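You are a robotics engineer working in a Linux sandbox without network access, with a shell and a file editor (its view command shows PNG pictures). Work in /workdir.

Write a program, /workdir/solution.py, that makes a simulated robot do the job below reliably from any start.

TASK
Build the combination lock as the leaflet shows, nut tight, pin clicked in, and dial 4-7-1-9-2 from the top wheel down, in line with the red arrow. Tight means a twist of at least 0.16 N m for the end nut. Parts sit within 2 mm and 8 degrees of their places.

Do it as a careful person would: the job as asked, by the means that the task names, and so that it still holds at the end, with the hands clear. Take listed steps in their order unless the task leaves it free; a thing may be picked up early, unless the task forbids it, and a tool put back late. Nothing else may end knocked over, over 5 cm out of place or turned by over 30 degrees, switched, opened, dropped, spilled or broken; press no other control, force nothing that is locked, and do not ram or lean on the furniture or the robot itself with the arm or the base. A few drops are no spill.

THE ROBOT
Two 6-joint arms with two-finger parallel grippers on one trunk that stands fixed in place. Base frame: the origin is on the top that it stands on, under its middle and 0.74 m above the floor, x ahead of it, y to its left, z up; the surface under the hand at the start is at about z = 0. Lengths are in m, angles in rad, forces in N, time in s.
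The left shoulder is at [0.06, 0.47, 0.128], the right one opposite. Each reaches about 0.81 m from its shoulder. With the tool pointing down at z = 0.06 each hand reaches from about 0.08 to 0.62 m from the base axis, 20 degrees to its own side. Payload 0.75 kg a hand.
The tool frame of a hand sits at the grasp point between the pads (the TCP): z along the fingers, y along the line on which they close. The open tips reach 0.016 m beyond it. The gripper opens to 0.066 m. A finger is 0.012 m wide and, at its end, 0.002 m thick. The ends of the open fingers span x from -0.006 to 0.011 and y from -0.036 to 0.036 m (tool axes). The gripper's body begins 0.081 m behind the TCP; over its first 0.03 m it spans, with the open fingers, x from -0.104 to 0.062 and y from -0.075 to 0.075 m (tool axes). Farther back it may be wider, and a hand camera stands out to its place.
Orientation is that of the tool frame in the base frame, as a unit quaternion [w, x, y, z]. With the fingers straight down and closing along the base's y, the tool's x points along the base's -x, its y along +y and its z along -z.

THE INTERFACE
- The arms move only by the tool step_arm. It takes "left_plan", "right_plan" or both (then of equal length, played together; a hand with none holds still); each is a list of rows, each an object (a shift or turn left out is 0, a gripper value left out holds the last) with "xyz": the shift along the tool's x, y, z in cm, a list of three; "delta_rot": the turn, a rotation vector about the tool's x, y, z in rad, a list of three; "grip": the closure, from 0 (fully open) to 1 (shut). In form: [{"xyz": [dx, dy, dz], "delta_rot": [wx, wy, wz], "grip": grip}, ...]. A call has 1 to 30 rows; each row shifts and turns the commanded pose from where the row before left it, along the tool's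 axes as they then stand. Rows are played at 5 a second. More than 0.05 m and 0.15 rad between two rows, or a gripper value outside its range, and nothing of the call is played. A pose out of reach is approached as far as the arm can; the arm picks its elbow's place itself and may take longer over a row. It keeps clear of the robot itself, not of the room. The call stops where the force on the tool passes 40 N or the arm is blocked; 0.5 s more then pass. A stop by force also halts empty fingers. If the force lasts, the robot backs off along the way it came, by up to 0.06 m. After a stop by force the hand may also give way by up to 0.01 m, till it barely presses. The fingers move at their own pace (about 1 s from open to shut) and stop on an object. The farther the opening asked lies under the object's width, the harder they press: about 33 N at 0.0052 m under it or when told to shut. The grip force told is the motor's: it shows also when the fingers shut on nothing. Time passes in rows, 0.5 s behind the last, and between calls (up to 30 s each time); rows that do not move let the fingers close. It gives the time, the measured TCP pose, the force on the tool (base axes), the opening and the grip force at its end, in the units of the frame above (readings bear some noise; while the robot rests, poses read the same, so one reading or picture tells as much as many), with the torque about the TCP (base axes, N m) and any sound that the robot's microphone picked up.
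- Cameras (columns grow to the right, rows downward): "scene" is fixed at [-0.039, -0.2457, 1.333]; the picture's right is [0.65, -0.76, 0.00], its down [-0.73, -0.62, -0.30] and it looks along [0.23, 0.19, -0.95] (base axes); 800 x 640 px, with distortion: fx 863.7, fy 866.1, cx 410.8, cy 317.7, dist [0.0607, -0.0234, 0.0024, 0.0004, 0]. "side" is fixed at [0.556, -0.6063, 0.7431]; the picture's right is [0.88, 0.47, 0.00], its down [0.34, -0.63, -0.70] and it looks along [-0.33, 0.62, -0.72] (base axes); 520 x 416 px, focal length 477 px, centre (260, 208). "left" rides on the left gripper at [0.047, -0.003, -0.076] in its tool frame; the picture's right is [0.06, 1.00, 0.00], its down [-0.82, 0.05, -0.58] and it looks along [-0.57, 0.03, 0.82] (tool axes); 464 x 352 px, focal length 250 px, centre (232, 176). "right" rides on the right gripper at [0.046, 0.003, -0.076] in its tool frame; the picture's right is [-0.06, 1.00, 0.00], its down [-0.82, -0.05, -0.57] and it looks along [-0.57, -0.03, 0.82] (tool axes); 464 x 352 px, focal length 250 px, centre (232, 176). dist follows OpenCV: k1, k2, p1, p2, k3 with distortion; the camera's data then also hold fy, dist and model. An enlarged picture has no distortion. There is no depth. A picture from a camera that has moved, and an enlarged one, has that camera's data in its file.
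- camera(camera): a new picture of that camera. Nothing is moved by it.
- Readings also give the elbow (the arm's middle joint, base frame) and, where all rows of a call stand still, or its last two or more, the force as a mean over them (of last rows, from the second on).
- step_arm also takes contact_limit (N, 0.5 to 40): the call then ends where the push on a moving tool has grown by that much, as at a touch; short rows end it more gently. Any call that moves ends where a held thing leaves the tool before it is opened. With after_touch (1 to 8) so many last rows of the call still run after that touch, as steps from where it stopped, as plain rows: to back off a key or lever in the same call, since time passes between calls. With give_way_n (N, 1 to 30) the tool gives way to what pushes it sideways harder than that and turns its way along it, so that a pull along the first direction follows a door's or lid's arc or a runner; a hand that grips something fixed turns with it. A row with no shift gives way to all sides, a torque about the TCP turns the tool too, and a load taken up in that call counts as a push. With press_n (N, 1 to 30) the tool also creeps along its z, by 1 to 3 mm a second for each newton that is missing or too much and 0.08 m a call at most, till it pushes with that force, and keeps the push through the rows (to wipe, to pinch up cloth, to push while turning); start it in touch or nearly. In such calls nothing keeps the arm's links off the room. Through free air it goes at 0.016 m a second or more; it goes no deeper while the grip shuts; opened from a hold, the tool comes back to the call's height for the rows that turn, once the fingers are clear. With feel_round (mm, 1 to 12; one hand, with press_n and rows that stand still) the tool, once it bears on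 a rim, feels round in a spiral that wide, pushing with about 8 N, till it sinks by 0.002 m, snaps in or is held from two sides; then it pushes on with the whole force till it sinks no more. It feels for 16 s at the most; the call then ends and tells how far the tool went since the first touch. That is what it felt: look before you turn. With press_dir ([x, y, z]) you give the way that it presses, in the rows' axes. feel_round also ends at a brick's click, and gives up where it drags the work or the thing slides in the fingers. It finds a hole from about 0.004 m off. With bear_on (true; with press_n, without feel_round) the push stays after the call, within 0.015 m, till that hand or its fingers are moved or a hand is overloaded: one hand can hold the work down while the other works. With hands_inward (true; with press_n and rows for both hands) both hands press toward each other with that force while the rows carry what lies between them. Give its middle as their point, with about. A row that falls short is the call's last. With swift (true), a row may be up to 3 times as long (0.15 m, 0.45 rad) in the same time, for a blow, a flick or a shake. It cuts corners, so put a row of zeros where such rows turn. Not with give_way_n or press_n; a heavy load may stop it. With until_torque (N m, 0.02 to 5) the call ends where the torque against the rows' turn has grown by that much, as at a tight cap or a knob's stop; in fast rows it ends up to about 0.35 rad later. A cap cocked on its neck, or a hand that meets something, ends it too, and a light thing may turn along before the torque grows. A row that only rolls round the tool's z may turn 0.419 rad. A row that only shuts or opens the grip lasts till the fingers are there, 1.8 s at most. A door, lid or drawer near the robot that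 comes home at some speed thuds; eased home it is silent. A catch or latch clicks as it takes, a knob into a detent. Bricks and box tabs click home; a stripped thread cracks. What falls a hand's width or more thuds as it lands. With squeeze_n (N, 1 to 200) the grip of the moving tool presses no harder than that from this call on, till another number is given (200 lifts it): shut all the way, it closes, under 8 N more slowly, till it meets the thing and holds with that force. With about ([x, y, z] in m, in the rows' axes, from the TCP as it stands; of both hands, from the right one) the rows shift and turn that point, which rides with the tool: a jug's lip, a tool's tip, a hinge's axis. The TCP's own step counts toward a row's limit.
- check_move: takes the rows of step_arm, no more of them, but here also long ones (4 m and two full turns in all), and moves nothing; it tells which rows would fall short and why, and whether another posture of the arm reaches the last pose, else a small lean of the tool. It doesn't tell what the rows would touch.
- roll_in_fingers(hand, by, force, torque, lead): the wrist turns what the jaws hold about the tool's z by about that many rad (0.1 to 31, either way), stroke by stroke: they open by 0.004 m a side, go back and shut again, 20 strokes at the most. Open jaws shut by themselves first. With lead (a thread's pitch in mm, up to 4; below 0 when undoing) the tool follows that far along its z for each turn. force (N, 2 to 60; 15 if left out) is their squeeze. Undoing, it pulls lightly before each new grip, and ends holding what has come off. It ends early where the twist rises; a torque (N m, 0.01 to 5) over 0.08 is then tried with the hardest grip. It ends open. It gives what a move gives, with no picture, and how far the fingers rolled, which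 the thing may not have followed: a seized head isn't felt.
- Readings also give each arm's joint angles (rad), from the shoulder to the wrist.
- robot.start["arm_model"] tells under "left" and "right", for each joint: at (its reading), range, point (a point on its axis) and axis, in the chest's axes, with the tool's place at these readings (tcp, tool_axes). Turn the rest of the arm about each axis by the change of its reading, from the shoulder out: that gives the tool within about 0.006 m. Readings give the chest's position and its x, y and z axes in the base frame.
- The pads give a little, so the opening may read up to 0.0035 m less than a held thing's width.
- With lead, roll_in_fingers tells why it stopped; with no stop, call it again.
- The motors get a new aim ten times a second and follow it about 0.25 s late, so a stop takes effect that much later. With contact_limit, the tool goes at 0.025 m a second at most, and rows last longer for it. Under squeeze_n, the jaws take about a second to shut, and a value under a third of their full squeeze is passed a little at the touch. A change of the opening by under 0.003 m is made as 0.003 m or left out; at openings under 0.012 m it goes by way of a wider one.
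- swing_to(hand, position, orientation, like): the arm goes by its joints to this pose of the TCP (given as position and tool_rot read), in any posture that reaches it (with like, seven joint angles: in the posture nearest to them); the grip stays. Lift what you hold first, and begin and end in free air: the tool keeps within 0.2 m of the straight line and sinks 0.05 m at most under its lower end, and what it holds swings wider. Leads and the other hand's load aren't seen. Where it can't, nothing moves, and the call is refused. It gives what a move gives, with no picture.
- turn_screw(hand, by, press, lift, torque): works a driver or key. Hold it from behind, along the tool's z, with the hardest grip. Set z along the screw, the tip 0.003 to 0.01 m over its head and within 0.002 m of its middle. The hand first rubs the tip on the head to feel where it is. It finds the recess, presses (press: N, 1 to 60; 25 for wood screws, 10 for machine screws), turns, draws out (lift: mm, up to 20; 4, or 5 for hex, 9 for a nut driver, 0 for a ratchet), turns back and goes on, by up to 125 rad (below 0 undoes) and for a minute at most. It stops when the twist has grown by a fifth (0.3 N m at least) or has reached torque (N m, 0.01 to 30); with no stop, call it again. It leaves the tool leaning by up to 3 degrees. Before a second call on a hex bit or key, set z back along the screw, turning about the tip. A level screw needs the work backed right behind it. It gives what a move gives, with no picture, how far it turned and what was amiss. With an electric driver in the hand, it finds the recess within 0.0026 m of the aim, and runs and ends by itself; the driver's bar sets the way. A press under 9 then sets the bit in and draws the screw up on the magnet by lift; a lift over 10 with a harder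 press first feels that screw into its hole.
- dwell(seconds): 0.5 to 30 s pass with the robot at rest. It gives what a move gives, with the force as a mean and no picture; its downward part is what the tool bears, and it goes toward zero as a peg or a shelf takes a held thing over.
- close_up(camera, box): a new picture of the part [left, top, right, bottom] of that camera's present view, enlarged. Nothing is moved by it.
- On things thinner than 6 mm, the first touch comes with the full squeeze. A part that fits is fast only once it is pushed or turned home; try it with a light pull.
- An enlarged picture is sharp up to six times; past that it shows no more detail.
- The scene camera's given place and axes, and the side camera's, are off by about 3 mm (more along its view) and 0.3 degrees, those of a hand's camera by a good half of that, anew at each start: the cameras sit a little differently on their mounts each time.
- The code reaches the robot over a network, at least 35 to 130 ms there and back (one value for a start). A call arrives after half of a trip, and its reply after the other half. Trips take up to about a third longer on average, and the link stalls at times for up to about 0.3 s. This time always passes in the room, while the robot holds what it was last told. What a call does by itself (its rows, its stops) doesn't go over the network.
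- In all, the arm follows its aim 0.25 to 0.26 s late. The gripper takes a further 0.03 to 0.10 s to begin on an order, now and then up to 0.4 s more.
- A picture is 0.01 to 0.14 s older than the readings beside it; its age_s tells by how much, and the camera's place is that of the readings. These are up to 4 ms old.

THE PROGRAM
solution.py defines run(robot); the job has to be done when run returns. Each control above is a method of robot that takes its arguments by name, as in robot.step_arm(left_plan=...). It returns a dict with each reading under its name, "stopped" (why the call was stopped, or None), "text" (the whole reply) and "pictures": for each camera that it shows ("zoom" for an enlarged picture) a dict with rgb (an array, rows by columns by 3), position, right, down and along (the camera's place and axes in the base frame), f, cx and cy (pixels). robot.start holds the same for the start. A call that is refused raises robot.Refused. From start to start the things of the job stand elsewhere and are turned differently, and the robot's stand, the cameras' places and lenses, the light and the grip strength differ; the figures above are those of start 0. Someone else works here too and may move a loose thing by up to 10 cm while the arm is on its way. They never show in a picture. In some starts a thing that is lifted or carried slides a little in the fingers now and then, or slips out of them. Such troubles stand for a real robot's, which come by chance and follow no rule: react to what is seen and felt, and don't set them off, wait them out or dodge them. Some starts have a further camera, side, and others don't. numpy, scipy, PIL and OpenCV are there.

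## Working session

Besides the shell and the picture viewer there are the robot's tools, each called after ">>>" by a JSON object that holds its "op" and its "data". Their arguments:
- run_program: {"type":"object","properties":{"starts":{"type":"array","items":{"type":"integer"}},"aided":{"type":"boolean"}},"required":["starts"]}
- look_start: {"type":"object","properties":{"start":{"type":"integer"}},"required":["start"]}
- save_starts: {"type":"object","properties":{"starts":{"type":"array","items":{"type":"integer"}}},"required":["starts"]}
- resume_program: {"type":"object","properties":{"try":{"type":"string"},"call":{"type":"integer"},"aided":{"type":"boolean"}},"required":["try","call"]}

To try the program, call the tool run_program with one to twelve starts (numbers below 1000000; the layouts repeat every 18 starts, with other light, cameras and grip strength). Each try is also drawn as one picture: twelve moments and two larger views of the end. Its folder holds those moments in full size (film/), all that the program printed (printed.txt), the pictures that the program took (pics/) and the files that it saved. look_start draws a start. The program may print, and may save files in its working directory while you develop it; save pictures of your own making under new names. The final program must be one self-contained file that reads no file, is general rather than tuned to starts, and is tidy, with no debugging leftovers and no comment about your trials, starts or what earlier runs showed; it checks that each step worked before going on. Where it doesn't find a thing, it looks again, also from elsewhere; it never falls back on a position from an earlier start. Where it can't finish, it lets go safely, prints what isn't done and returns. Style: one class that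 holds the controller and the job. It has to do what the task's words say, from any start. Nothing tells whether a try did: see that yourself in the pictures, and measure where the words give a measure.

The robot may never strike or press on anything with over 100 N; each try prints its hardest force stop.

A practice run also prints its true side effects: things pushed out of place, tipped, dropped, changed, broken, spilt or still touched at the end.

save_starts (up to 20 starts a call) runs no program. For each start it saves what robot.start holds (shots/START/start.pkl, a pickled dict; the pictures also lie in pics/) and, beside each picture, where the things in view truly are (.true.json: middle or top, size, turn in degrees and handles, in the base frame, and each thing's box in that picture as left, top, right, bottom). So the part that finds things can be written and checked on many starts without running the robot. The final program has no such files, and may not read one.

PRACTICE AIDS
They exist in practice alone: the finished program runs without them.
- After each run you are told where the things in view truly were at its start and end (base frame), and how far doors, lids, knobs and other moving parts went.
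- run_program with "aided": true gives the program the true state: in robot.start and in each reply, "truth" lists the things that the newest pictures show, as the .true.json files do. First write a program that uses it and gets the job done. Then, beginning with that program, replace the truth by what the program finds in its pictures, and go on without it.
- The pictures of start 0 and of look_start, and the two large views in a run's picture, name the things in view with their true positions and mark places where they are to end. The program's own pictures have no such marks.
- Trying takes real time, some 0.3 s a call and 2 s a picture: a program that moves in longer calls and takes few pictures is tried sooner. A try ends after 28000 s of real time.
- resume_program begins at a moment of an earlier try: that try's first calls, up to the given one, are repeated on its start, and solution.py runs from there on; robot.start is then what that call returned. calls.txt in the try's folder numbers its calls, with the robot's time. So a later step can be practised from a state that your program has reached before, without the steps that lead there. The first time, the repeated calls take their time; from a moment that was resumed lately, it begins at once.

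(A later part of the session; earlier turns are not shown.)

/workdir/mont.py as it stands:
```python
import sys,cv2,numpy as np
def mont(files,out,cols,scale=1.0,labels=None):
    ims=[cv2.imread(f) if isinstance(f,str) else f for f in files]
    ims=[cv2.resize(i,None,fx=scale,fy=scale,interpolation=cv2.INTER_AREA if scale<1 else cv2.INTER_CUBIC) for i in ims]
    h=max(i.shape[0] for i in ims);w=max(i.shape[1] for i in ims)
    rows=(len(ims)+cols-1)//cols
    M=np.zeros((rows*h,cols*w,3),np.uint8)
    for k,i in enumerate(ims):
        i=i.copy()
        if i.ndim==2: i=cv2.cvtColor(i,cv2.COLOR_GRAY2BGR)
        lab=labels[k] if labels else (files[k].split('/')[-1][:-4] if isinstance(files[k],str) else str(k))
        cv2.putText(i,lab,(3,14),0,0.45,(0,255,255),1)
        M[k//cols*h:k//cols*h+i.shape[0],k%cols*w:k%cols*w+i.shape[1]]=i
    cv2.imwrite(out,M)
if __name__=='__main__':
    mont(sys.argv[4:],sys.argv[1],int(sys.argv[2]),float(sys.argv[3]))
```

```bash
cd /workdir; d=$(ls -d runs/* | tail -1); cat $d/printed.txt; ls $d/pics | wc -l; head -5 $d/calls.txt
```

```text
time: 0.8
left_position: [0.3375, 0.1047, 0.2395]
left_tool_rot: [-0.007, 0.004, 1.0, 0.009]
left_contact_force: [0.0, -0.4, 0.6]
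left_mean force: [0.22, 0.51, -0.09]
left_wrist_torque: [0.01, 0.06, -0.04]
left_finger_gap: 0.0659
left_grasp_force: 0.0
left_joint angles: [0.922, 0.387, 0.0, 0.997, 0.0, 1.78, 0.913]
left_elbow: [0.1619, 0.3359, 0.3829]
right_position: [0.2898, -0.2031, 0.2759]
right_tool_rot: [-0.006, -0.003, 1.0, -0.007]
right_contact_force: [0.3, -1.5, -1.4]
right_mean force: [-0.63, -0.7, -0.36]
right_wrist_torque: [0.1, -0.02, 0.02]
right_finger_gap: 0.0659
right_grasp_force: 0.0
right_joint angles: [0.86, 0.0, 0.0, 1.412, 0.0, 1.749, 0.853]
right_elbow: [0.0991, -0.425, 0.4281]
left joints allow a turn about the tool's z of: [3.84, -2.094]
chest position: [0.0002, -0.0, 0.128]
chest axes: [[1.0, 0.0, 0.0], [0.0, 1.0, 0.0], [0.0, 0.0, 1.0]]
['stopped', 'text', 'time', 'left_position', 'left_tool_rot', 'left_contact_force', 'left_mean force', 'left_wrist_torque', 'left_finger_gap', 'left_grasp_force', 'left_joint angles', 'left_elbow', 'right_position', 'right_tool_rot', 'right_contact_force', 'right_mean force', 'right_wrist_torque', 'right_finger_gap', 'right_grasp_force', 'right_joint angles', 'right_elbow', "left joints allow a turn about the tool's z of", 'chest position', 'chest axes', 'pictures']
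0 0.8 [0.3375, 0.1047, 0.2395] [-0.007, 0.004, 1.0, 0.009] [0.0, -0.4, 0.6] 0.0659 None []
<class 'dict'> 0.5092144012451172
still 1.6 [0.3375, 0.1047, 0.2395] [-0.007, 0.004, 1.0, 0.009] [0.1, 0.1, -0.7] 0.0659 None []
still 2.4 [0.3375, 0.1047, 0.2395] [-0.006, 0.004, 1.0, 0.009] [-0.3, 0.2, 0.7] 0.0659 None []
still 3.2 [0.3375, 0.1047, 0.2395] [-0.006, 0.004, 1.0, 0.009] [0.1, 0.1, -0.5] 0.0659 None []
x+1mm 4.0 [0.3375, 0.1047, 0.2395] [-0.006, 0.004, 1.0, 0.009] [-0.6, 1.3, 0.5] 0.0659 None []
x+1mm 4.8 [0.3377, 0.1044, 0.2395] [-0.006, 0.004, 1.0, 0.008] [5.3, -5.1, 3.4] 0.0659 None []
x+1mm 5.6 [0.3376, 0.1045, 0.2386] [-0.006, 0.004, 1.0, 0.009] [5.9, -6.4, 4.2] 0.0659 None []
x+1mm 6.3 [0.337, 0.1047, 0.2368] [-0.008, 0.004, 1.0, 0.011] [7.5, -8.5, 4.5] 0.0659 None []
x+1mm 7.1 [0.3359, 0.1041, 0.2368] [-0.009, 0.004, 1.0, 0.011] [4.1, -2.4, -0.1] 0.0659 None []
x+1mm 8.0 [0.3354, 0.1043, 0.2358] [-0.009, 0.004, 1.0, 0.012] [8.8, -11.9, 4.9] 0.0659 None []
x+1mm 8.8 [0.3343, 0.1053, 0.2344] [-0.009, 0.004, 1.0, 0.013] [8.8, -10.7, 4.7] 0.0659 None []
x+1mm 9.7 [0.3328, 0.1048, 0.2346] [-0.009, 0.004, 1.0, 0.012] [8.5, -11.1, 4.9] 0.0659 None []
x-1mm 10.5 [0.3328, 0.1048, 0.2346] [-0.009, 0.004, 1.0, 0.012] [6.4, -7.7, 1.5] 0.0659 None []
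x-1mm 11.2 [0.3326, 0.105, 0.2346] [-0.01, 0.004, 1.0, 0.013] [1.9, -1.5, -2.5] 0.0659 None []
x-1mm 12.0 [0.3325, 0.1051, 0.235] [-0.01, 0.004, 1.0, 0.013] [-3.0, 4.0, -4.7] 0.0659 None []
x-1mm 12.8 [0.3324, 0.1048, 0.2358] [-0.009, 0.004, 1.0, 0.012] [-3.8, 4.3, -4.6] 0.0659 None []
x-1mm 13.6 [0.3324, 0.1048, 0.2358] [-0.009, 0.004, 1.0, 0.012] [-3.9, 3.1, -4.4] 0.0659 None []
x-1mm 14.4 [0.3329, 0.1044, 0.2373] [-0.008, 0.004, 1.0, 0.011] [-5.1, 6.5, -4.2] 0.0659 None []
x-1mm 15.2 [0.3331, 0.1041, 0.2391] [-0.007, 0.004, 1.0, 0.01] [-7.0, 7.8, -4.4] 0.0659 None []
x-1mm 16.0 [0.3341, 0.1048, 0.2407] [-0.006, 0.003, 1.0, 0.009] [-7.3, 6.5, -4.8] 0.0659 None []
z+1mm 16.9 [0.3348, 0.104, 0.239] [-0.005, 0.003, 1.0, 0.007] [3.5, -5.8, 3.3] 0.0659 None []
z+1mm 17.7 [0.3347, 0.104, 0.2388] [-0.005, 0.003, 1.0, 0.007] [4.4, -6.3, 4.1] 0.0659 None []
z+1mm 18.5 [0.3349, 0.1039, 0.2388] [-0.005, 0.003, 1.0, 0.007] [1.5, -3.2, 1.3] 0.0659 None []
z+1mm 19.3 [0.3351, 0.1035, 0.2385] [-0.004, 0.003, 1.0, 0.006] [2.1, -4.7, 3.7] 0.0659 None []
z+1mm 20.1 [0.335, 0.1037, 0.2355] [-0.005, 0.004, 1.0, 0.008] [3.1, -5.8, 3.6] 0.0659 None []
z+1mm 20.9 [0.3352, 0.1035, 0.2355] [-0.005, 0.004, 1.0, 0.007] [2.3, -3.1, 3.1] 0.0659 None []
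z+1mm 21.7 [0.3356, 0.1028, 0.2353] [-0.004, 0.004, 1.0, 0.006] [2.9, -4.5, 3.7] 0.0659 None []
z+1mm 22.5 [0.3357, 0.1031, 0.2323] [-0.005, 0.004, 1.0, 0.007] [3.6, -6.1, 4.5] 0.0659 None []
z-1mm 23.3 [0.3355, 0.1033, 0.2323] [-0.005, 0.004, 1.0, 0.008] [1.2, -1.5, 1.2] 0.0659 None []
z-1mm 24.1 [0.3347, 0.1042, 0.2322] [-0.007, 0.004, 1.0, 0.01] [-4.7, 4.5, -5.0] 0.0659 None []
z-1mm 24.9 [0.3344, 0.1043, 0.2328] [-0.008, 0.004, 1.0, 0.011] [-5.5, 7.1, -5.4] 0.0659 None []
z-1mm 25.7 [0.3342, 0.1048, 0.234] [-0.008, 0.004, 1.0, 0.011] [-5.1, 6.1, -5.3] 0.0659 None []
z-1mm 26.5 [0.3342, 0.1045, 0.2361] [-0.007, 0.004, 1.0, 0.01] [-5.7, 7.4, -5.5] 0.0659 None []
z-1mm 27.3 [0.3341, 0.105, 0.2367] [-0.008, 0.004, 1.0, 0.011] [-5.3, 6.9, -5.6] 0.0659 None []
z-1mm 28.2 [0.3343, 0.1049, 0.2379] [-0.007, 0.004, 1.0, 0.01] [-6.2, 7.1, -4.5] 0.0659 None []
z-1mm 28.9 [0.3344, 0.1042, 0.2402] [-0.006, 0.004, 1.0, 0.008] [-7.5, 8.6, -6.0] 0.0659 None []
y+50 30.5 [0.3371, 0.1511, 0.2368] [-0.009, 0.003, 1.0, 0.011] [7.0, -8.8, 4.0] 0.0659 None []
still 31.3 [0.3369, 0.1513, 0.2365] [-0.009, 0.003, 1.0, 0.011] [6.3, -9.8, 4.2] 0.0659 None []
y-50 32.9 [0.3376, 0.108, 0.2407] [-0.005, 0.004, 1.0, 0.008] [-6.6, 9.8, -4.7] 0.0659 None []
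still 33.7 [0.3379, 0.1077, 0.2412] [-0.005, 0.004, 1.0, 0.008] [-7.2, 10.3, -5.1] 0.0659 None []
30.337000370025635
{'stopped': None, 'text': 'every row is in reach', 'every row is in reach': '', 'pictures': {}}
{'stopped': None, 'text': 'time: 34.9\nleft_position: [0.3379, 0.1077, 0.2412]\nleft_tool_rot: [-0.005, 0.004, 1.0, 0.008]\nleft_contact_force: [-6.8, 10.1, -6.2]\nleft_mean force: [-6.66, 10.07, -5.62]\nleft_wrist_torque: [-0.14, -0.05, -0.13]\nleft_finger_gap: 0.0659\nleft_grasp_force: 0.2\nleft_joint angles: [0.916, 0.375, 0.0, 1.007, 0.0, 1.777, 0.909]\nleft_elbow: [0.1609, 0.3392, 0.3849]\nright_position: [0.2898, -0.2031, 0.2759]\nright_tool_rot: [-0.006, -0.003, 1.0, -0.007]\nright_contact_force: [-0.1, -2.7, -1.7]\nright_mean force: [-0.86, -1.3, -0.97]\nright_wrist_torque: [0.11, -0.03, 0.02]\nright_finger_gap: 0.0659\nright_grasp_force: 0.1\nright_joint angles: [0.86, 0.0, 0.0, 1.412, 0.0, 1.749, 0.853]\nright_elbow: [0.0991, -0.425, 0.4281]\nchest position: [0.0002, -0.0, 0.128]\nchest axes: [[1.0, 0.0, 0.0], [0.0, 1.0, 0.0], [0.0, 0.0, 1.0]]', 'time': 34.9, 'left_position': [0.3379, 0.1077, 0.2412], 'left_tool_rot': [-0.005, 0.004, 1.0, 0.008], 'left_contact_force': [-6.8, 10.1, -6.2], 'left_mean force': [-6.66, 10.07, -5.62], 'left_wrist_torque': [-0.14, -0.05, -0.13], 'left_finger_gap': 0.0659, 'left_grasp_force': 0.2, 'left_joint angles': [0.916, 0.375, 0.0, 1.007, 0.0, 1.777, 0.909], 'left_elbow': [0.1609, 0.3392, 0.3849], 'right_position': [0.2898, -0.2031, 0.2759], 'right_tool_rot': [-0.006, -0.003, 1.0, -0.007], 'right_contact_force': [-0.1, -2.7, -1.7], 'right_mean force': [-0.86, -1.3, -0.97], 'right_wrist_torque': [0.11, -0.03, 0.02], 'right_finger_gap': 0.0659, 'right_grasp_force': 0.1, 'right_joint angles': [0.86, 0.0, 0.0, 1.412, 0.0, 1.749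, 0.853], 'right_elbow': [0.0991, -0.425, 0.4281], 'chest position': [0.0002, -0.0, 0.128], 'chest axes': [[1.0, 0.0, 0.0], [0.0, 1.0, 0.0], [0.0, 0.0, 1.0]], 'pictures': {}}
taken ['stopped', 'text', 'taken', 'pictures']
10
1 0.8 s step_arm
2 1.6 s step_arm
3 2.4 s step_arm
4 3.2 s step_arm
5 4.0 s step_arm
```

```bash
cd /workdir; cat > base.py <<'EOF'
import numpy as np,time,pickle
from scipy.spatial.transform import Rotation as Rot
np.set_printoptions(precision=4,suppress=True,linewidth=200)
J6=[0,1,3,4,5,6]
def rv(v): return Rot.from_rotvec(v).as_matrix()
def logm(R): return Rot.from_matrix(R).as_rotvec()
def quat(q): return Rot.from_quat([q[1],q[2],q[3],q[0]]).as_matrix()
DOWN=np.diag([-1.,1,-1])
def down(yaw=0,pitch=0): return rv([0,0,yaw])@DOWN@rv([0,pitch,0])
class Kin:
    def __init__(s,m,chest):
        s.at=np.array(m['at'])[J6];s.pt=np.array(m['point'])[J6]+chest;a=np.array(m['axis'])[J6];s.ax=a/np.linalg.norm(a,axis=1)[:,None]
        s.p=np.array(m['tcp'])+chest;s.R=Rot.from_matrix(np.array(m['tool_axes']).T).as_matrix();s.rng=np.array(m['range'])[J6]
    def fk(s,q):
        R=np.eye(3);t=np.zeros(3);P=[];A=[]
        for i in range(6):
            P.append(R@s.pt[i]+t);A.append(R@s.ax[i])
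            Q=rv(s.ax[i]*(q[i]-s.at[i]));t=t+R@(s.pt[i]-Q@s.pt[i]);R=R@Q
        p=R@s.p+t;P=np.array(P);A=np.array(A)
        return p,R@s.R,np.vstack([np.cross(A,p-P).T,A.T])
    def ik(s,p,R,q):
        q=np.array(q,float)
        for _ in range(60):
            p1,R1,J=s.fk(q);e=np.r_[p-p1,logm(R@R1.T)]
            if np.abs(e).max()<1e-7: break
            d=np.linalg.solve(J.T@J+1e-7*np.eye(6),J.T@e);q+=d*min(1,0.3/np.abs(d).max())
        return q
class Dev:
    def __init__(s,robot):
        s.r=robot;s.s=robot.start;s.log=[]
        s.kin={h:Kin(s.s['arm_model'][h],np.array([0,0,.128])) for h in('left','right')}
        s.cmd={h:s.pose(h) for h in s.kin}
    def pose(s,h): return np.array(s.s[h+'_position']),quat(s.s[h+'_tool_rot'])
    def q(s,h):
        return s.kin[h].ik(*s.pose(h),np.array(s.s[h+'_joint angles'])[J6])
    def play(s,h,poses,grip=None,**kw):
        p,R=s.cmd[h];rows=[]
        for p2,R2 in poses:
            rows.append({'xyz':(R.T@(p2-p)*100).tolist(),'delta_rot':logm(R.T@R2).tolist()});p,R=p2,R2
            if grip is not None: rows[-1]['grip']=grip
        for i in range(0,len(rows),30):
            s.s=s.r.step_arm(**{h+'_plan':rows[i:i+30]},**kw)
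            if s.s['stopped']: print('STOP',s.s['stopped']);break
        s.cmd[h]=(p,R)
        s.log.append(('move',h,s.cmd[h],{k:v for k,v in s.s.items() if k not in('pictures','text')}))
    def move(s,h,p,R=None,step=0.03,astep=0.12,**kw):
        p0,R0=s.cmd[h];p=np.array(p,float);R=R0 if R is None else R;w=logm(R0.T@R)
        n=int(max(1,np.ceil(np.linalg.norm(p-p0)/step),np.ceil(np.linalg.norm(w)/astep)))
        s.play(h,[(p0+(p-p0)*k/n,R0@rv(w*k/n)) for k in range(1,n+1)],**kw)
    def pic(s,cam,box=None,tag=''):
        r=s.r.camera(camera=cam) if box is None else s.r.close_up(camera=cam,box=[float(b) for b in box])
        p=list(r['pictures'].values())[0]
        s.log.append(('pic',cam,tag,p,r.get('truth')));return p
    def zoom(s,cam,X,z,tag=''):
        p,R=s.pose(cam);c=p+R@[0.0465,0,-0.076];sg=1 if cam=='left' else -1
        C=R@np.array([[.06*sg,1,0],[-.82,.05*sg,-.575],[-.57,.03*sg,.82]]).T
        v=(np.array(X)-c)@C;u=v[:2]/v[2]*250+[232,176];hw=np.array([232,176])/z
        u=np.clip(u,hw,np.array([464,352])-hw)
        return s.pic(cam,np.r_[u-hw,u+hw],tag)
    def save(s): pickle.dump(s.log,open('log.pkl','wb'))
EOF
cat > e2.py <<'EOF'
def run(robot):
    d=Dev(robot);h='right';K=d.kin[h]
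    d.move('left',[0.3,0.3,0.24])
    d.move(h,[0.34,-0.03,0.15],down())
    q0=K.ik(*d.cmd[h],d.q(h));print(q0,d.q(h),d.s[h+'_joint angles'])
    t=time.time();d.pic(h);print('pic',time.time()-t)
    t=time.time();d.zoom(h,[0.368,-0.03,0.05],2);print('pic',time.time()-t)
    for j in range(6):
        st=[0.002,0.002,0.002,0.005,0.005,0.005][j]
        for k in list(range(1,13))+list(range(11,-13,-1))+[0]:
            q=q0.copy();q[j]+=k*st
            d.play(h,[K.fk(q)[:2]])
            print(j,k,'cmd %.1f'%(k*st*1e3),((d.q(h)-q0)*1e3).round(1),d.s[h+'_contact_force'],d.s[h+'_wrist_torque'])
            if k in(12,-12): d.zoom(h,[0.368,-0.03,0.05],2,f'j{j}_{k}')
    d.save()
EOF
cat base.py e2.py > solution.py
```

```text
(no output)
```

>>> {"op": "run_program", "data": {"starts": [0], "aided": true}}

```text
start 0: the program ran to its end; ended at 183 s after 238 calls; force stops 0; side effects: none; picture: runs/004_start0/film.png
truly, at the start (base frame, m): wheel hub middle [0.322, 0.243, 0.006], turned -57.0 degrees; number wheel middle [0.407, 0.086, 0.004], turned -135.0 degrees; wheel hub middle [0.395, 0.234, 0.006], turned 40.0 degrees; number wheel middle [0.293, 0.079, 0.004], turned -29.0 degrees; wheel hub middle [0.278, 0.351, 0.006], turned 167.0 degrees; number wheel middle [0.358, -0.168, 0.004], turned 96.0 degrees; wheel hub middle [0.509, -0.063, 0.006], turned 76.0 degrees; number wheel middle [0.259, -0.339, 0.004], turned -116.0 degrees; wheel hub middle [0.294, -0.036, 0.006], turned -96.0 degrees; number wheel middle [0.286, -0.255, 0.004], turned -62.0 degrees; thrust collar middle [0.479, 0.088, 0.004], turned 59.0 degrees; end nut middle [0.323, 0.162, 0.005], turned 141.0 degrees; locking pin middle [0.403, -0.274,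 0.044], turned -86.0 degrees; combination lock body middle [0.368, -0.03, 0.063], turned -90.0 degrees; pin stand middle [0.403, -0.274, 0.017], turned -86.0 degrees; combination lock leaflet middle [0.649, -0.01, 0.133], turned -89.0 degrees
truly, at the end (base frame, m): wheel hub middle [0.322, 0.243, 0.006], turned -57.0 degrees; number wheel middle [0.407, 0.086, 0.004], turned -135.0 degrees; wheel hub middle [0.395, 0.234, 0.006], turned 40.0 degrees; number wheel middle [0.293, 0.079, 0.004], turned -29.0 degrees; wheel hub middle [0.278, 0.351, 0.006], turned 167.0 degrees; number wheel middle [0.358, -0.168, 0.004], turned 96.0 degrees; wheel hub middle [0.509, -0.063, 0.006], turned 76.0 degrees; number wheel middle [0.259, -0.339, 0.004], turned -116.0 degrees; wheel hub middle [0.294, -0.036, 0.006], turned -96.0 degrees; number wheel middle [0.286, -0.255, 0.004], turned -62.0 degrees; thrust collar middle [0.479, 0.088, 0.004], turned 59.0 degrees; end nut middle [0.323, 0.162, 0.005], turned 141.0 degrees; locking pin middle [0.403, -0.274, 0.044], turned -86.0 degrees; combination lock body middle [0.368, -0.03, 0.063], turned -90.0 degrees; pin stand middle [0.403, -0.274, 0.017], turned -86.0 degrees; combination lock leaflet middle [0.649, -0.01, 0.133], turned -89.0 degrees
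 0.02, 0.09]
5 9 cmd 45.0 [-1.8 10.4 -2.7  2.   0.6 36.2] [2.9, 5.9, 0.5] [-0.06, 0.05, 0.1]
5 10 cmd 50.0 [-1.9 10.3 -0.5  2.  -1.5 38.2] [6.1, 8.6, 2.7] [-0.07, 0.01, 0.14]
5 11 cmd 55.0 [-1.1 10.1 -0.5  0.7  4.8 50.9] [-1.0, -1.6, -1.6] [0.11, -0.06, 0.11]
5 12 cmd 60.0 [-1.1 10.1 -0.5  0.7  4.8 50.9] [-0.6, -2.0, -0.7] [-0.01, -0.02, 0.12]
5 11 cmd 55.0 [-1.1 10.1 -0.5  0.7  4.8 50.9] [-0.3, -3.9, -2.6] [0.11, -0.11, 0.11]
5 10 cmd 50.0 [-1.5  9.1  1.2  1.  -0.4 52.5] [3.1, 6.5, 1.2] [-0.05, 0.11, -0.02]
5 9 cmd 45.0 [-1.4  9.5  0.5  0.7  4.3 48.6] [-5.1, -6.9, -3.6] [0.11, -0.1, -0.09]
5 8 cmd 40.0 [-1.5 11.9 -2.7  1.   0.7 46.6] [4.8, 6.9, 2.4] [-0.12, 0.11, -0.08]
5 7 cmd 35.0 [-1.9 10.9 -1.   2.  -1.7 46.1] [4.4, 6.0, 2.3] [-0.06, 0.1, -0.1]
5 6 cmd 30.0 [-1.5 10.8 -0.8  1.  -0.1 36.5] [-0.6, -2.2, -1.7] [0.08, -0.1, -0.07]
5 5 cmd 25.0 [-1.5 10.8 -0.8  0.9 -0.1 34.5] [-1.2, -1.1, -0.8] [0.08, -0.09, -0.14]
5 4 cmd 20.0 [-1.1 10.7 -0.7 -0.2  1.6 24.9] [-1.9, -1.5, -2.3] [0.1, -0.05, -0.14]
5 3 cmd 15.0 [-1.1 10.7 -0.7 -0.2  1.6 24.9] [-0.8, -1.8, -1.1] [0.08, -0.08, -0.1]
5 2 cmd 10.0 [-1.3 10.6 -0.4  0.2 -3.  16.7] [0.7, 1.1, 0.8] [0.08, -0.05, -0.1]
5 1 cmd 5.0 [-1.6 11.1 -1.3  0.8  0.2 16.4] [0.3, 2.1, -0.6] [0.03, -0.08, -0.11]
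5 0 cmd 0.0 [-1.6 11.1 -1.3  0.8  0.2  4.4] [5.6, 6.4, 1.9] [0.0, 0.0, -0.1]
5 -1 cmd -5.0 [-1.6 11.1 -1.3  0.8  0.2  4.4] [4.8, 7.0, 2.3] [0.01, -0.03, -0.09]
5 -2 cmd -10.0 [-1.  11.4 -1.8 -0.3  2.1 -5.1] [-1.1, 0.1, -1.9] [0.11, -0.09, -0.1]
5 -3 cmd -15.0 [-1.3  9.5  0.1 -1.4  3.7 -5.3] [-5.7, -8.2, -3.2] [0.07, -0.04, -0.08]
5 -4 cmd -20.0 [ -1.8  12.2  -5.5  -1.    2.2 -15.8] [4.9, 6.6, 1.8] [-0.09, 0.09, -0.07]
5 -5 cmd -25.0 [ -1.8  12.2  -5.5  -1.    2.2 -15.8] [3.1, 7.4, 1.9] [-0.06, 0.1, -0.14]
5 -6 cmd -30.0 [ -1.1  11.1  -3.2  -1.6   5.5 -25.1] [-4.1, -4.7, -1.9] [0.08, -0.09, -0.11]
5 -7 cmd -35.0 [ -1.   11.5  -3.9  -1.6   5.8 -25. ] [-0.4, 0.9, -0.8] [-0.11, 0.04, -0.1]
5 -8 cmd -40.0 [ -1.7  11.5  -4.3  -1.1   1.7 -35.7] [4.0, 7.5, 2.0] [-0.06, 0.11, -0.08]
5 -9 cmd -45.0 [ -2.2  11.2  -3.8   0.5   2.6 -40.2] [-0.9, -2.3, -1.7] [0.09, -0.07, -0.13]
5 -10 cmd -50.0 [ -2.3  10.8  -3.1   0.5   2.3 -40.3] [-1.4, -1.5, -1.8] [0.1, -0.13, -0.08]
5 -11 cmd -55.0 [ -2.1   9.4  -0.3  -0.6   2.6 -48.2] [-1.3, -0.7, -1.0] [0.01, -0.04, -0.11]
5 -12 cmd -60.0 [ -2.1   9.4  -0.3  -0.6   2.6 -48.2] [-0.5, -1.5, -0.8] [0.02, -0.04, -0.13]
5 0 cmd 0.0 [-2.3 10.1 -1.9  0.1 -1.  -8.3] [1.6, 1.5, -0.3] [0.06, -0.02, 0.08]
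```

```bash
cd /workdir; d=$(ls -d runs/* | tail -1); ls $d; head -3 $d/printed.txt; python3 - <<EOF
import re,numpy as np
L=open('$d/printed.txt').read().split('\n')[3:]
for j in range(6):
    out=[]
    for l in L:
        if l.startswith(f'{j} '):
            c=l.split()[3];q=np.array(l.split('[')[1].split(']')[0].split(),float);out.append(f'{float(c):.0f}:{q[j]:.1f}')
    print(j,' '.join(out))
EOF
python3 -c "import matplotlib; print(matplotlib.__version__)"; python3 -c "import torch"; python3 -c "import numba"; python3 -c "import mujoco"; python3 -c "import sklearn"; which gcc
```

```text
calls.txt
film
film.png
log.pkl
pics
printed.txt
solution.py
[1.004  0.6153 0.9184 0.0007 1.6083 1.0032] [0.9988 0.6273 0.8916 0.0014 1.6331 0.9981] [0.998, 0.625, 0.0, 0.894, 0.002, 1.63, 0.997]
pic 0.44275712966918945
pic 0.3417959213256836
0 2:-5.6 4:-3.6 6:1.7 8:3.0 10:6.7 12:7.7 14:9.1 16:12.1 18:14.9 20:15.8 22:18.3 24:22.1 22:21.2 20:21.2 18:21.2 16:21.2 14:19.7 12:19.4 10:19.0 8:16.4 6:14.4 4:10.5 2:9.8 0:6.8 -2:2.7 -4:1.8 -6:-1.9 -8:-2.1 -10:-3.8 -12:-6.0 -14:-8.5 -16:-10.5 -18:-11.7 -20:-14.2 -22:-17.0 -24:-18.8 0:-2.5
1 2:13.7 4:14.3 6:14.0 8:14.7 10:14.5 12:14.0 14:14.2 16:14.5 18:17.0 20:19.3 22:19.8 24:20.6 22:20.6 20:19.3 18:20.1 16:19.5 14:19.2 12:20.4 10:20.4 8:20.5 6:20.9 4:20.9 2:19.3 0:20.2 -2:20.2 -4:20.1 -6:20.6 -8:19.2 -10:14.3 -12:14.3 -14:13.8 -16:13.4 -18:9.4 -20:9.4 -22:10.1 -24:9.8 0:9.5
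2 2:-14.0 4:-12.3 6:-4.0 8:-2.8 10:4.8 12:4.3 14:4.9 16:7.1 18:6.8 20:10.8 22:12.4 24:13.2 22:15.6 20:11.2 18:5.0 16:5.0 14:3.2 12:2.0 10:1.0 8:1.2 6:-1.3 4:-4.4 2:-4.4 0:-3.9 -2:-7.3 -4:-8.8 -6:-13.8 -8:-13.3 -10:-13.3 -12:-16.9 -14:-16.9 -16:-18.7 -18:-22.7 -20:-20.7 -22:-33.0 -24:-42.2 0:-15.9
3 5:-1.1 10:7.8 15:7.8 20:17.8 25:17.8 30:26.7 35:26.7 40:36.7 45:36.7 50:44.5 55:54.5 60:55.1 55:54.0 50:48.5 45:49.1 40:37.9 35:39.0 30:32.4 25:25.8 20:24.1 15:18.4 10:11.2 5:3.5 0:3.5 -5:-4.3 -10:-4.3 -15:-9.8 -20:-18.9 -25:-18.9 -30:-26.1 -35:-31.6 -40:-36.1 -45:-42.2 -50:-46.0 -55:-53.2 -60:-54.3 0:-6.4
4 5:3.7 10:13.4 15:13.1 20:19.1 25:20.3 30:29.9 35:30.2 40:30.2 45:40.5 50:58.1 55:57.9 60:65.9 55:66.4 50:53.7 45:53.2 40:40.1 35:40.0 30:37.0 25:37.7 20:19.6 15:23.6 10:13.3 5:18.2 0:10.1 -5:8.7 -10:-2.2 -15:-1.9 -20:-2.7 -25:-12.3 -30:-18.7 -35:-32.8 -40:-33.4 -45:-33.4 -50:-41.1 -55:-53.3 -60:-53.3 0:0.1
5 5:2.1 10:4.0 15:4.3 20:16.5 25:18.4 30:18.3 35:24.5 40:36.2 45:36.2 50:38.2 55:50.9 60:50.9 55:50.9 50:52.5 45:48.6 40:46.6 35:46.1 30:36.5 25:34.5 20:24.9 15:24.9 10:16.7 5:16.4 0:4.4 -5:4.4 -10:-5.1 -15:-5.3 -20:-15.8 -25:-15.8 -30:-25.1 -35:-25.0 -40:-35.7 -45:-40.2 -50:-40.3 -55:-48.2 -60:-48.2 0:-8.3Traceback (most recent call last):
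  File "<string>", line 1, in <module>
    import matplotlib; print(matplotlib.__version__)
    ^^^^^^^^^^^^^^^^^
ModuleNotFoundError: No module named 'matplotlib'
Traceback (most recent call last):
  File "<string>", line 1, in <module>
    import torch
ModuleNotFoundError: No module named 'torch'
Traceback (most recent call last):
  File "<string>", line 1, in <module>
    import numba
ModuleNotFoundError: No module named 'numba'
Traceback (most recent call last):
  File "<string>", line 1, in <module>
    import sklearn
ModuleNotFoundError: No module named 'sklearn'
which: no gcc in (/usr/local/sbin:/usr/local/bin:/usr/sbin:/usr/bin:/sbin:/bin)
```

```bash
cd /workdir; cat > an1.py <<'EOF'
from base import *
st=pickle.load(open('shots/0/start.pkl','rb'));K=Kin(st['arm_model']['right'],np.array([0,0,.128]))
L=pickle.load(open('runs/004_start0/log.pkl','rb'));h='right'
E=[];T=[];Q=[]
for e in L:
    if e[0]=='move' and e[1]==h:
        s=e[3];qr=np.array(s[h+'_joint angles'])[J6];q=K.ik(np.array(s[h+'_position']),quat(s[h+'_tool_rot']),qr);qc=K.ik(*e[2],q)
        J=K.fk(q)[2];tau=J.T@np.r_[s[h+'_contact_force'],s[h+'_wrist_torque']]
        E.append(qc-q);T.append(tau);Q.append(q-qr)
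E=np.array(E);T=np.array(T);Q=np.array(Q)
print('ik-read',Q.mean(0)*1e3,Q.std(0)*1e3)
for j in range(6):
    a=np.polyfit(E[:,j],T[:,j],1);print(j,a,np.std(T[:,j]-np.polyval(a,E[:,j])),T[:,j].min(),T[:,j].max(),E[:,j].min(),E[:,j].max())
for i in list(range(0,45))+list(range(190,215)): print(i,(E[i]*1e3).round(1),T[i].round(2))
EOF
python3 an1.py; python3 - <<'EOF'
from mont import mont
d='runs/004_start0/pics/'
import glob
f=sorted(glob.glob(d+'*.png'))[4:8];print(f)
mont(f,'v/a.png',2,1.5)
EOF
```

```text
ik-read [ 0.2344 -0.5043 -0.0116 -0.1077  0.0193  0.5877] [0.5372 1.2413 1.6768 1.0232 1.5955 1.0618]
0 [-45.34     0.0324] 0.2809682874076258 -0.8502399999762541 0.8790999999854514 -0.008952038244156135 0.007618249181740366
1 [-23.4004  -0.1754] 0.992599722640828 -1.7162012458011493 2.2677496370971277 -0.03382202692085157 0.003417345250558257
2 [-26.7508   0.3152] 1.9046873560838933 -3.8707503973726016 3.685567992633564 -0.0034276996623511247 0.03248302348521903
3 [-1.2767 -0.0045] 0.12124376618927145 -0.39902655418510075 0.3412441305324828 -0.006122247704753763 0.008317374245485717
4 [-105.8516   -0.525 ] 1.2426331253877652 -3.3467935668668476 2.737413512040373 -0.02553893690240394 0.009759140329152816
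5 [-11.2851  -0.0285] 0.045287607925663456 -0.14081841313922935 0.14032515724223776 -0.01184094207175157 0.011796119416356943
0 [  5.1 -12.   26.8  -0.7 -24.9   5.1] [-0.41  1.63  3.69 -0.19  2.74 -0.11]
1 [  7.6 -14.7  31.9  -1.8 -25.5   3.5] [ 0.02  0.26  1.95 -0.01  1.89 -0.1 ]
2 [  7.6 -14.8  32.5  -1.2 -23.2   1.5] [-0.28 -0.37  0.13 -0.11  0.42 -0.08]
3 [  4.3 -13.9  26.6   3.8 -15.   -1.6] [-0.2  -1.28 -1.96 -0.03 -1.19 -0.02]
4 [  5.  -15.2  26.9   4.9 -15.7  -0.8] [-0.32 -0.87 -1.43 -0.06 -0.87 -0.  ]
5 [  3.3 -13.6  21.7   4.9 -12.1   1.5] [-0.26 -1.46 -2.47 -0.05 -1.62 -0.09]
6 [  4.3 -13.8  21.7   4.9 -11.9  -1.4] [-0.39 -1.25 -1.87 -0.17 -1.11 -0.1 ]
7 [  4.9 -14.2  19.7   4.3 -12.3  -1. ] [-0.1  -1.21 -2.45 -0.04 -1.7  -0.12]
8 [  3.9 -15.2  21.2   4.2 -12.8  -3.9] [-0.47 -0.69 -1.63 -0.23 -1.18 -0.13]
9 [  3.1 -11.8  15.3   4.9  -7.5  -2.7] [-0.73 -0.76 -1.52 -0.28 -1.02  0.06]
10 [  4.2 -13.7  15.9   4.9  -6.2  -3.6] [-0.74 -0.54 -1.26 -0.26 -0.95 -0.  ]
11 [  3.7 -14.5  16.9   4.2  -9.2  -2.1] [-0.42  0.43  0.71 -0.15  0.41 -0.02]
12 [  1.9 -14.7  17.    5.9  -8.   -1.9] [-0.22 -1.27 -1.77 -0.13 -1.   -0.06]
13 [  0.8 -13.6  10.3   4.2  -3.5  -1.1] [-0.21 -1.37 -2.75 -0.07 -1.9  -0.05]
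14 [ -1.2 -13.6  10.3   4.2  -3.5  -1.1] [ 0.2  -0.33 -1.04  0.1  -0.87  0.03]
15 [ -3.2 -14.2  11.5   4.2  -4.   -1. ] [-0.33  0.04 -0.07 -0.13 -0.08  0.07]
16 [ -5.2 -14.2  11.5   4.2  -4.   -1. ] [-0.36  0.3   0.02 -0.13 -0.14  0.07]
17 [ -5.7 -12.5   8.2   4.2  -2.4  -1.5] [ 0.19  0.53  0.01  0.07 -0.34 -0.01]
18 [ -7.4 -13.5  10.1   4.6  -7.9  -1.3] [ 0.18  1.78  2.81  0.06  1.71 -0.03]
19 [ -9.  -14.3  11.5   3.6  -6.8  -0.8] [ 0.31 -0.25 -0.36  0.11 -0.16 -0.02]
20 [ -8.4 -13.2  13.    3.6  -9.4  -2.3] [0.24 1.75 3.14 0.1  2.06 0.03]
21 [ -8.4 -13.   12.3   4.7 -10.5  -2.2] [ 0.43  0.76  1.56  0.17  1.05 -0.01]
22 [ -6.5 -12.9  14.2   3.  -13.5  -2.4] [0.08 1.43 3.1  0.02 2.21 0.05]
23 [ -7.8 -12.9  15.2   3.  -14.5  -1.7] [0.26 1.41 3.02 0.11 2.17 0.05]
24 [ -6.8 -12.1  17.4   4.7 -16.5  -2.6] [ 0.24  1.02  3.08  0.08  2.43 -0.01]
25 [ -4.7 -12.9  18.1   4.7 -16.4  -2.5] [0.88 1.11 2.41 0.34 1.77 0.05]
26 [ -5.8 -12.7  17.8   4.7 -16.3  -3.6] [-0.06 -0.38  0.56 -0.05  0.85  0.07]
27 [ -4.1 -13.5  19.9   4.3 -13.1  -1.9] [ 0.81 -1.24 -1.59  0.28 -0.84 -0.01]
28 [ -5.9 -12.7  18.4   4.3 -12.5  -1.7] [ 0.43  0.48  1.05  0.11  0.72 -0.03]
29 [ -6.2 -13.   15.6   4.3  -9.4  -4. ] [ 0.32 -1.58 -2.57  0.07 -1.59 -0.01]
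30 [ -6.  -14.9  18.4   4.3 -10.2  -1.8] [ 0.53  0.08 -0.63  0.14 -0.64 -0.02]
31 [ -5.5 -15.   18.8   4.3 -10.5  -1.3] [ 0.23 -0.79 -1.25  0.07 -0.79  0.04]
32 [ -5.5 -14.2  17.1   4.3  -9.6  -1.3] [ 0.21 -0.49 -1.05  0.06 -0.76  0.12]
33 [ -6.3 -15.8  20.5   6.  -10.4  -4. ] [ 0.45 -1.33 -2.13  0.15 -1.32 -0.01]
34 [ -5.8 -13.1  10.8   4.3  -4.4  -1.7] [ 0.29 -0.5  -1.92  0.06 -1.59  0.02]
35 [ -5.  -12.4   4.2   3.7  -1.3  -2.8] [ 0.69 -0.81 -2.89  0.26 -2.33  0.07]
36 [ -5.2 -14.2   6.1   4.8  -3.   -3. ] [ 0.55 -1.26 -2.14  0.18 -1.39  0.13]
37 [  2.5 -13.8   5.7   4.1  -5.8  -3.3] [-0.36  0.06 -0.47 -0.24 -0.58 -0.01]
38 [  2.1 -11.7   5.5   4.1  -5.7  -1.8] [ 0.15  0.15 -0.76 -0.   -0.77 -0.06]
39 [  1.7 -10.3   6.9   4.8  -3.8  -2.1] [-0.14 -0.8  -2.09 -0.11 -1.57 -0.02]
40 [ 2.2 -8.   6.3  3.7 -1.9 -1.6] [-0.06 -0.38 -0.97 -0.05 -0.67 -0.02]
41 [ 2.3 -6.7  7.5  2.5 -7.9 -1.6] [0.06 1.36 3.14 0.   2.29 0.  ]
42 [ 2.6 -4.5  7.2  1.4 -6.1  0.6] [ 0.09 -0.45 -0.31 -0.01  0.02  0.01]
43 [ 2.2 -2.   6.3  2.  -2.9  0.3] [-0.11 -1.28 -1.3  -0.11 -0.49 -0.02]
44 [ 1.7 -0.2  5.8  3.7 -1.1 -2.2] [ 0.2  -1.38 -1.54  0.01 -0.67  0.02]
190 [  1.7 -10.2   4.4  -2.6  -5.2   6.6] [ 0.2   0.12  0.68  0.1   0.65 -0.13]
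191 [  1.8 -10.5   4.8  -2.6  -5.4  11.7] [-0.29  0.94  1.24 -0.11  0.77 -0.12]
192 [ 1.5 -9.9  3.6 -1.3  0.8 10.5] [-0.08 -0.49 -1.38 -0.08 -1.13 -0.12]
193 [  1.8 -10.4   2.7  -2.   -0.6   3.8] [-0.16 -1.11 -2.81 -0.1  -2.13 -0.09]
194 [  1.8 -10.4   2.7  -2.   -0.6   8.8] [ 0.48 -0.07 -1.32  0.16 -1.23 -0.1 ]
195 [  1.9 -10.3   0.5  -2.    1.5  11.8] [-0.13 -1.17 -2.76 -0.13 -2.03 -0.14]
196 [  1.1 -10.1   0.5  -0.7  -4.8   4.1] [ 0.1   0.68  0.71  0.01  0.25 -0.11]
197 [  1.1 -10.1   0.5  -0.7  -4.8   9.1] [-0.18  0.33  0.59 -0.13  0.4  -0.12]
198 [  1.1 -10.1   0.5  -0.7  -4.8   4.1] [-0.85  1.14  1.28 -0.4   0.53 -0.11]
199 [ 1.5 -9.1 -1.2 -1.   0.4 -2.5] [ 0.44 -0.4  -1.63  0.24 -1.32  0.02]
200 [ 1.4 -9.5 -0.5 -0.7 -4.3 -3.6] [0.22 1.58 2.56 0.09 1.55 0.09]
201 [  1.5 -11.9   2.7  -1.   -0.7  -6.6] [-0.26 -0.95 -2.16 -0.04 -1.51  0.08]
202 [  1.9 -10.9   1.   -2.    1.7 -11.1] [-0.35 -0.97 -2.   -0.05 -1.37  0.1 ]
203 [  1.5 -10.8   0.8  -1.    0.1  -6.5] [-0.42  0.73  0.8  -0.18  0.31  0.07]
204 [  1.5 -10.8   0.8  -0.9   0.1  -9.5] [0.08 0.28 0.42 0.05 0.2  0.14]
205 [  1.1 -10.7   0.7   0.2  -1.6  -4.9] [0.27 1.05 1.01 0.17 0.34 0.14]
206 [  1.1 -10.7   0.7   0.2  -1.6  -9.9] [-0.25  0.43  0.59 -0.09  0.28  0.1 ]
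207 [  1.3 -10.6   0.4  -0.2   3.   -6.7] [-0.1  -0.49 -0.58 -0.   -0.35  0.1 ]
208 [  1.6 -11.1   1.3  -0.8  -0.2 -11.4] [ 0.35  0.28 -0.26  0.12 -0.46  0.11]
209 [  1.6 -11.1   1.3  -0.8  -0.2  -4.4] [-0.77 -0.85 -2.18 -0.26 -1.68  0.1 ]
210 [  1.6 -11.1   1.3  -0.8  -0.2  -9.4] [-0.24 -1.08 -2.33 -0.08 -1.71  0.09]
211 [  1.  -11.4   1.8   0.3  -2.1  -4.9] [ 0.41  0.84  0.52  0.18 -0.04  0.1 ]
212 [ 1.3 -9.5 -0.1  1.4 -3.7 -9.7] [0.12 1.42 2.78 0.08 1.9  0.08]
213 [  1.8 -12.2   5.5   1.   -2.2  -4.2] [-0.37 -0.67 -1.97 -0.09 -1.51  0.07]
214 [  1.8 -12.2   5.5   1.   -2.2  -9.2] [ 0.58 -0.75 -1.97  0.32 -1.47  0.14]
['runs/004_start0/pics/003_right.png', 'runs/004_start0/pics/004_zoom.png', 'runs/004_start0/pics/019_zoom.png', 'runs/004_start0/pics/048_zoom.png']
```

View /workdir/v/a.png

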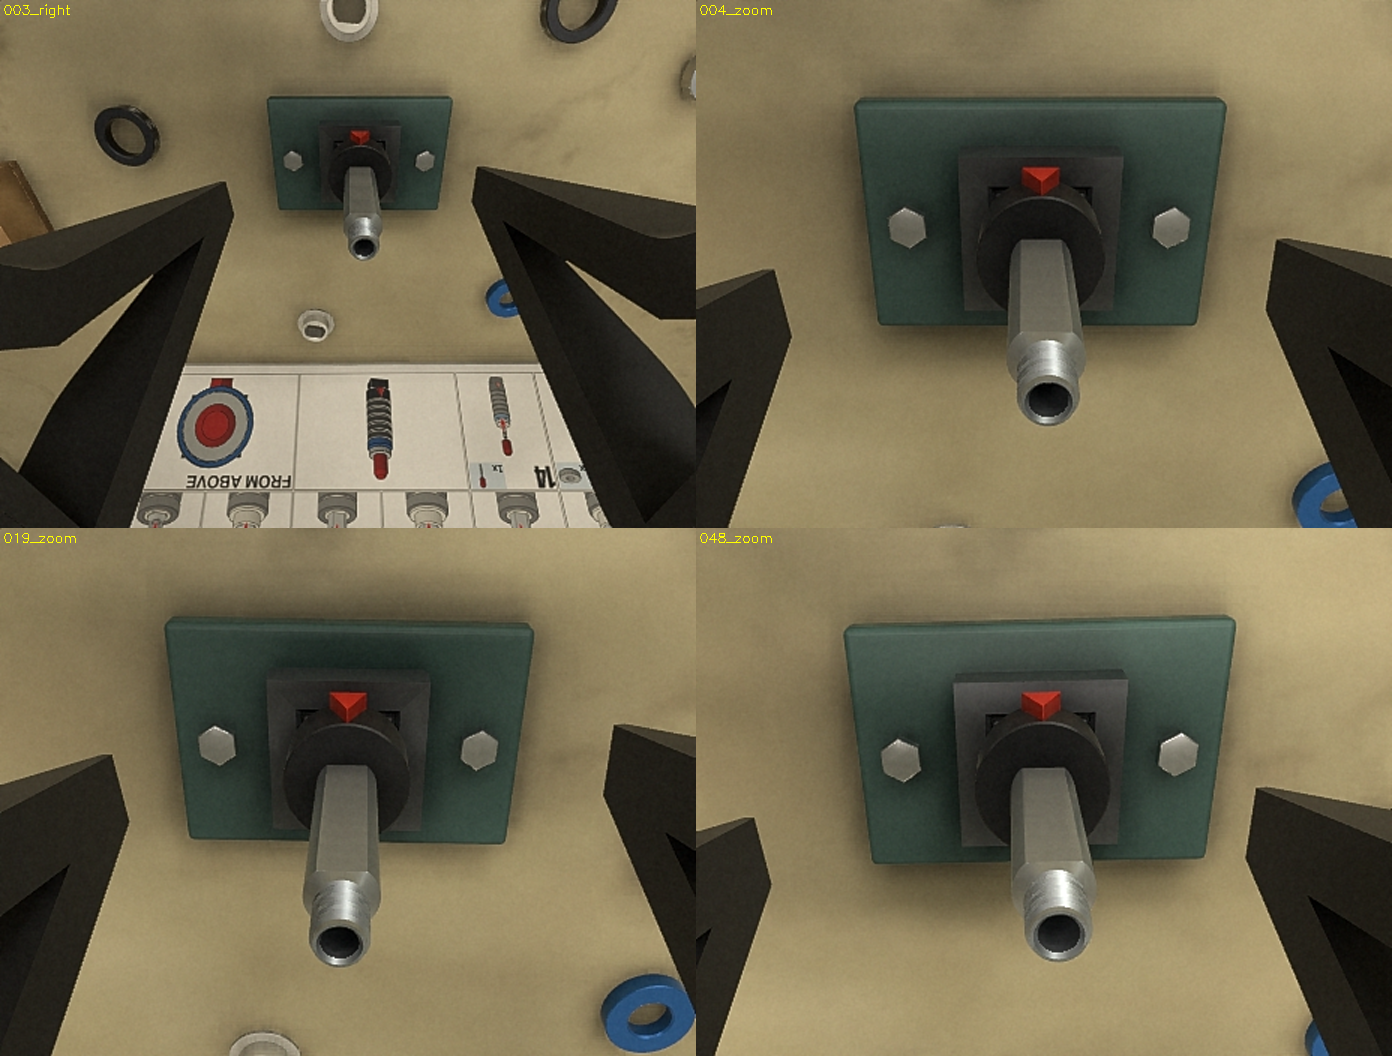

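```bash
cd /workdir; cat > e3.py <<'EOF'
def run(robot):
    d=Dev(robot);rng=np.random.default_rng(0);B=np.array([0.368,-0.03,0.05])
    d.move('left',[0.25,0.4,0.24])
    h='right'
    for k in range(30):
        yaw=[0,.5,1,1.5,2,2.5,1.2,0.4,-.4,-1][k%10];pitch=[0,0.3,-0.2][k//10] 
        p=B+[rng.uniform(-.05,0.02),rng.uniform(-.06,.02),rng.uniform(.1,.13)]
        d.move(h,p,down(yaw,0) if k<10 else rv(np.array([0.8,-0.6,0])*pitch)@down(yaw))
        d.pic(h,tag='full');d.zoom(h,B,1.8,'lock')
    d.move(h,[0.3,-0.15,0.17],down(0.5))
    for name,X in(('wheel',[0.358,-0.168,0.004]),('hub',[0.294,-0.036,0.006]),('wheel',[0.286,-0.255,0.004]),('wheel',[0.259,-0.339,0.004]),('pin',[0.403,-0.274,0.06])):
        X=np.array(X)
        for yaw,z in((0,0.07),(1.2,0.05),(2,0.04)):
            d.move(h,X+[0,0,z],down(yaw));d.pic(h,tag='full');d.zoom(h,X,2.5,name)
        d.move(h,X+[0,0,0.15],down(0.5))
    d.move(h,[0.25,-0.4,0.24],down())
    h='left'
    for name,X in(('nut',[0.323,0.162,0.005]),('hub',[0.322,0.243,0.006]),('collar',[0.479,0.088,0.004]),('wheel',[0.293,0.079,0.004])):
        X=np.array(X)
        d.move(h,X+[0,0,0.12],down(-0.5))
        for yaw,z in((-0.5,0.07),(-1.2,0.05),(-2,0.04)):
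            d.move(h,X+[0,0,z],down(yaw));d.pic(h,tag='full');d.zoom(h,X,2.5,name)
        d.move(h,X+[0,0,0.12],down(-0.5))
    for g in(0.5,0.75,1):
        d.move(h,d.cmd[h][0],grip=g);d.pic(h,tag='grip');print(d.s[h+'_finger_gap'])
    d.save()
EOF
cat base.py e3.py > solution.py
```

```text
(no output)
```

>>> {"op": "run_program", "data": {"starts": [0], "aided": true}}

```text
start 0: the program ran to its end; ended at 166 s after 193 calls; force stops 0; side effects: none; picture: runs/005_start0/film.png
truly, at the start (base frame, m): wheel hub middle [0.322, 0.243, 0.006], turned -57.0 degrees; number wheel middle [0.407, 0.086, 0.004], turned -135.0 degrees; wheel hub middle [0.395, 0.234, 0.006], turned 40.0 degrees; number wheel middle [0.293, 0.079, 0.004], turned -29.0 degrees; wheel hub middle [0.278, 0.351, 0.006], turned 167.0 degrees; number wheel middle [0.358, -0.168, 0.004], turned 96.0 degrees; wheel hub middle [0.509, -0.063, 0.006], turned 76.0 degrees; number wheel middle [0.259, -0.339, 0.004], turned -116.0 degrees; wheel hub middle [0.294, -0.036, 0.006], turned -96.0 degrees; number wheel middle [0.286, -0.255, 0.004], turned -62.0 degrees; thrust collar middle [0.479, 0.088, 0.004], turned 59.0 degrees; end nut middle [0.323, 0.162, 0.005], turned 141.0 degrees; locking pin middle [0.403, -0.274, 0.044], turned -86.0 degrees; combination lock body middle [0.368, -0.03, 0.063], turned -90.0 degrees; pin stand middle [0.403, -0.274, 0.017], turned -86.0 degrees; combination lock leaflet middle [0.649, -0.01, 0.133], turned -89.0 degrees
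truly, at the end (base frame, m): wheel hub middle [0.322, 0.243, 0.006], turned -57.0 degrees; number wheel middle [0.407, 0.086, 0.004], turned -135.0 degrees; wheel hub middle [0.395, 0.234, 0.006], turned 40.0 degrees; number wheel middle [0.293, 0.079, 0.004], turned -29.0 degrees; wheel hub middle [0.278, 0.351, 0.006], turned 167.0 degrees; number wheel middle [0.358, -0.168, 0.004], turned 96.0 degrees; wheel hub middle [0.509, -0.063, 0.006], turned 76.0 degrees; number wheel middle [0.259, -0.339, 0.004], turned -116.0 degrees; wheel hub middle [0.294, -0.036, 0.006], turned -96.0 degrees; number wheel middle [0.286, -0.255, 0.004], turned -62.0 degrees; thrust collar middle [0.479, 0.088, 0.004], turned 59.0 degrees; end nut middle [0.323, 0.162, 0.005], turned 141.0 degrees; locking pin middle [0.403, -0.274, 0.044], turned -86.0 degrees; combination lock body middle [0.368, -0.03, 0.063], turned -90.0 degrees; combination lock leaflet middle [0.649, -0.01, 0.133], turned -89.0 degrees; pin stand middle [0.403, -0.274, 0.017], turned -86.0 degrees
0.033
0.016
0.0
```

```bash
cd /workdir; python3 - <<'EOF'
from mont import mont
import pickle
L=pickle.load(open('runs/005_start0/log.pkl','rb'))
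P=[e for e in L if e[0]=='pic']
sel=[e for e in P if e[2] not in('full','lock')]
mont([e[3]['rgb'][...,::-1] for e in sel],'v/a.png',6,0.7)
sel=[e for e in P if e[2]=='lock']
mont([e[3]['rgb'][...,::-1] for e in sel],'v/b.png',6,0.6)
EOF
```

```text
(no output)
```

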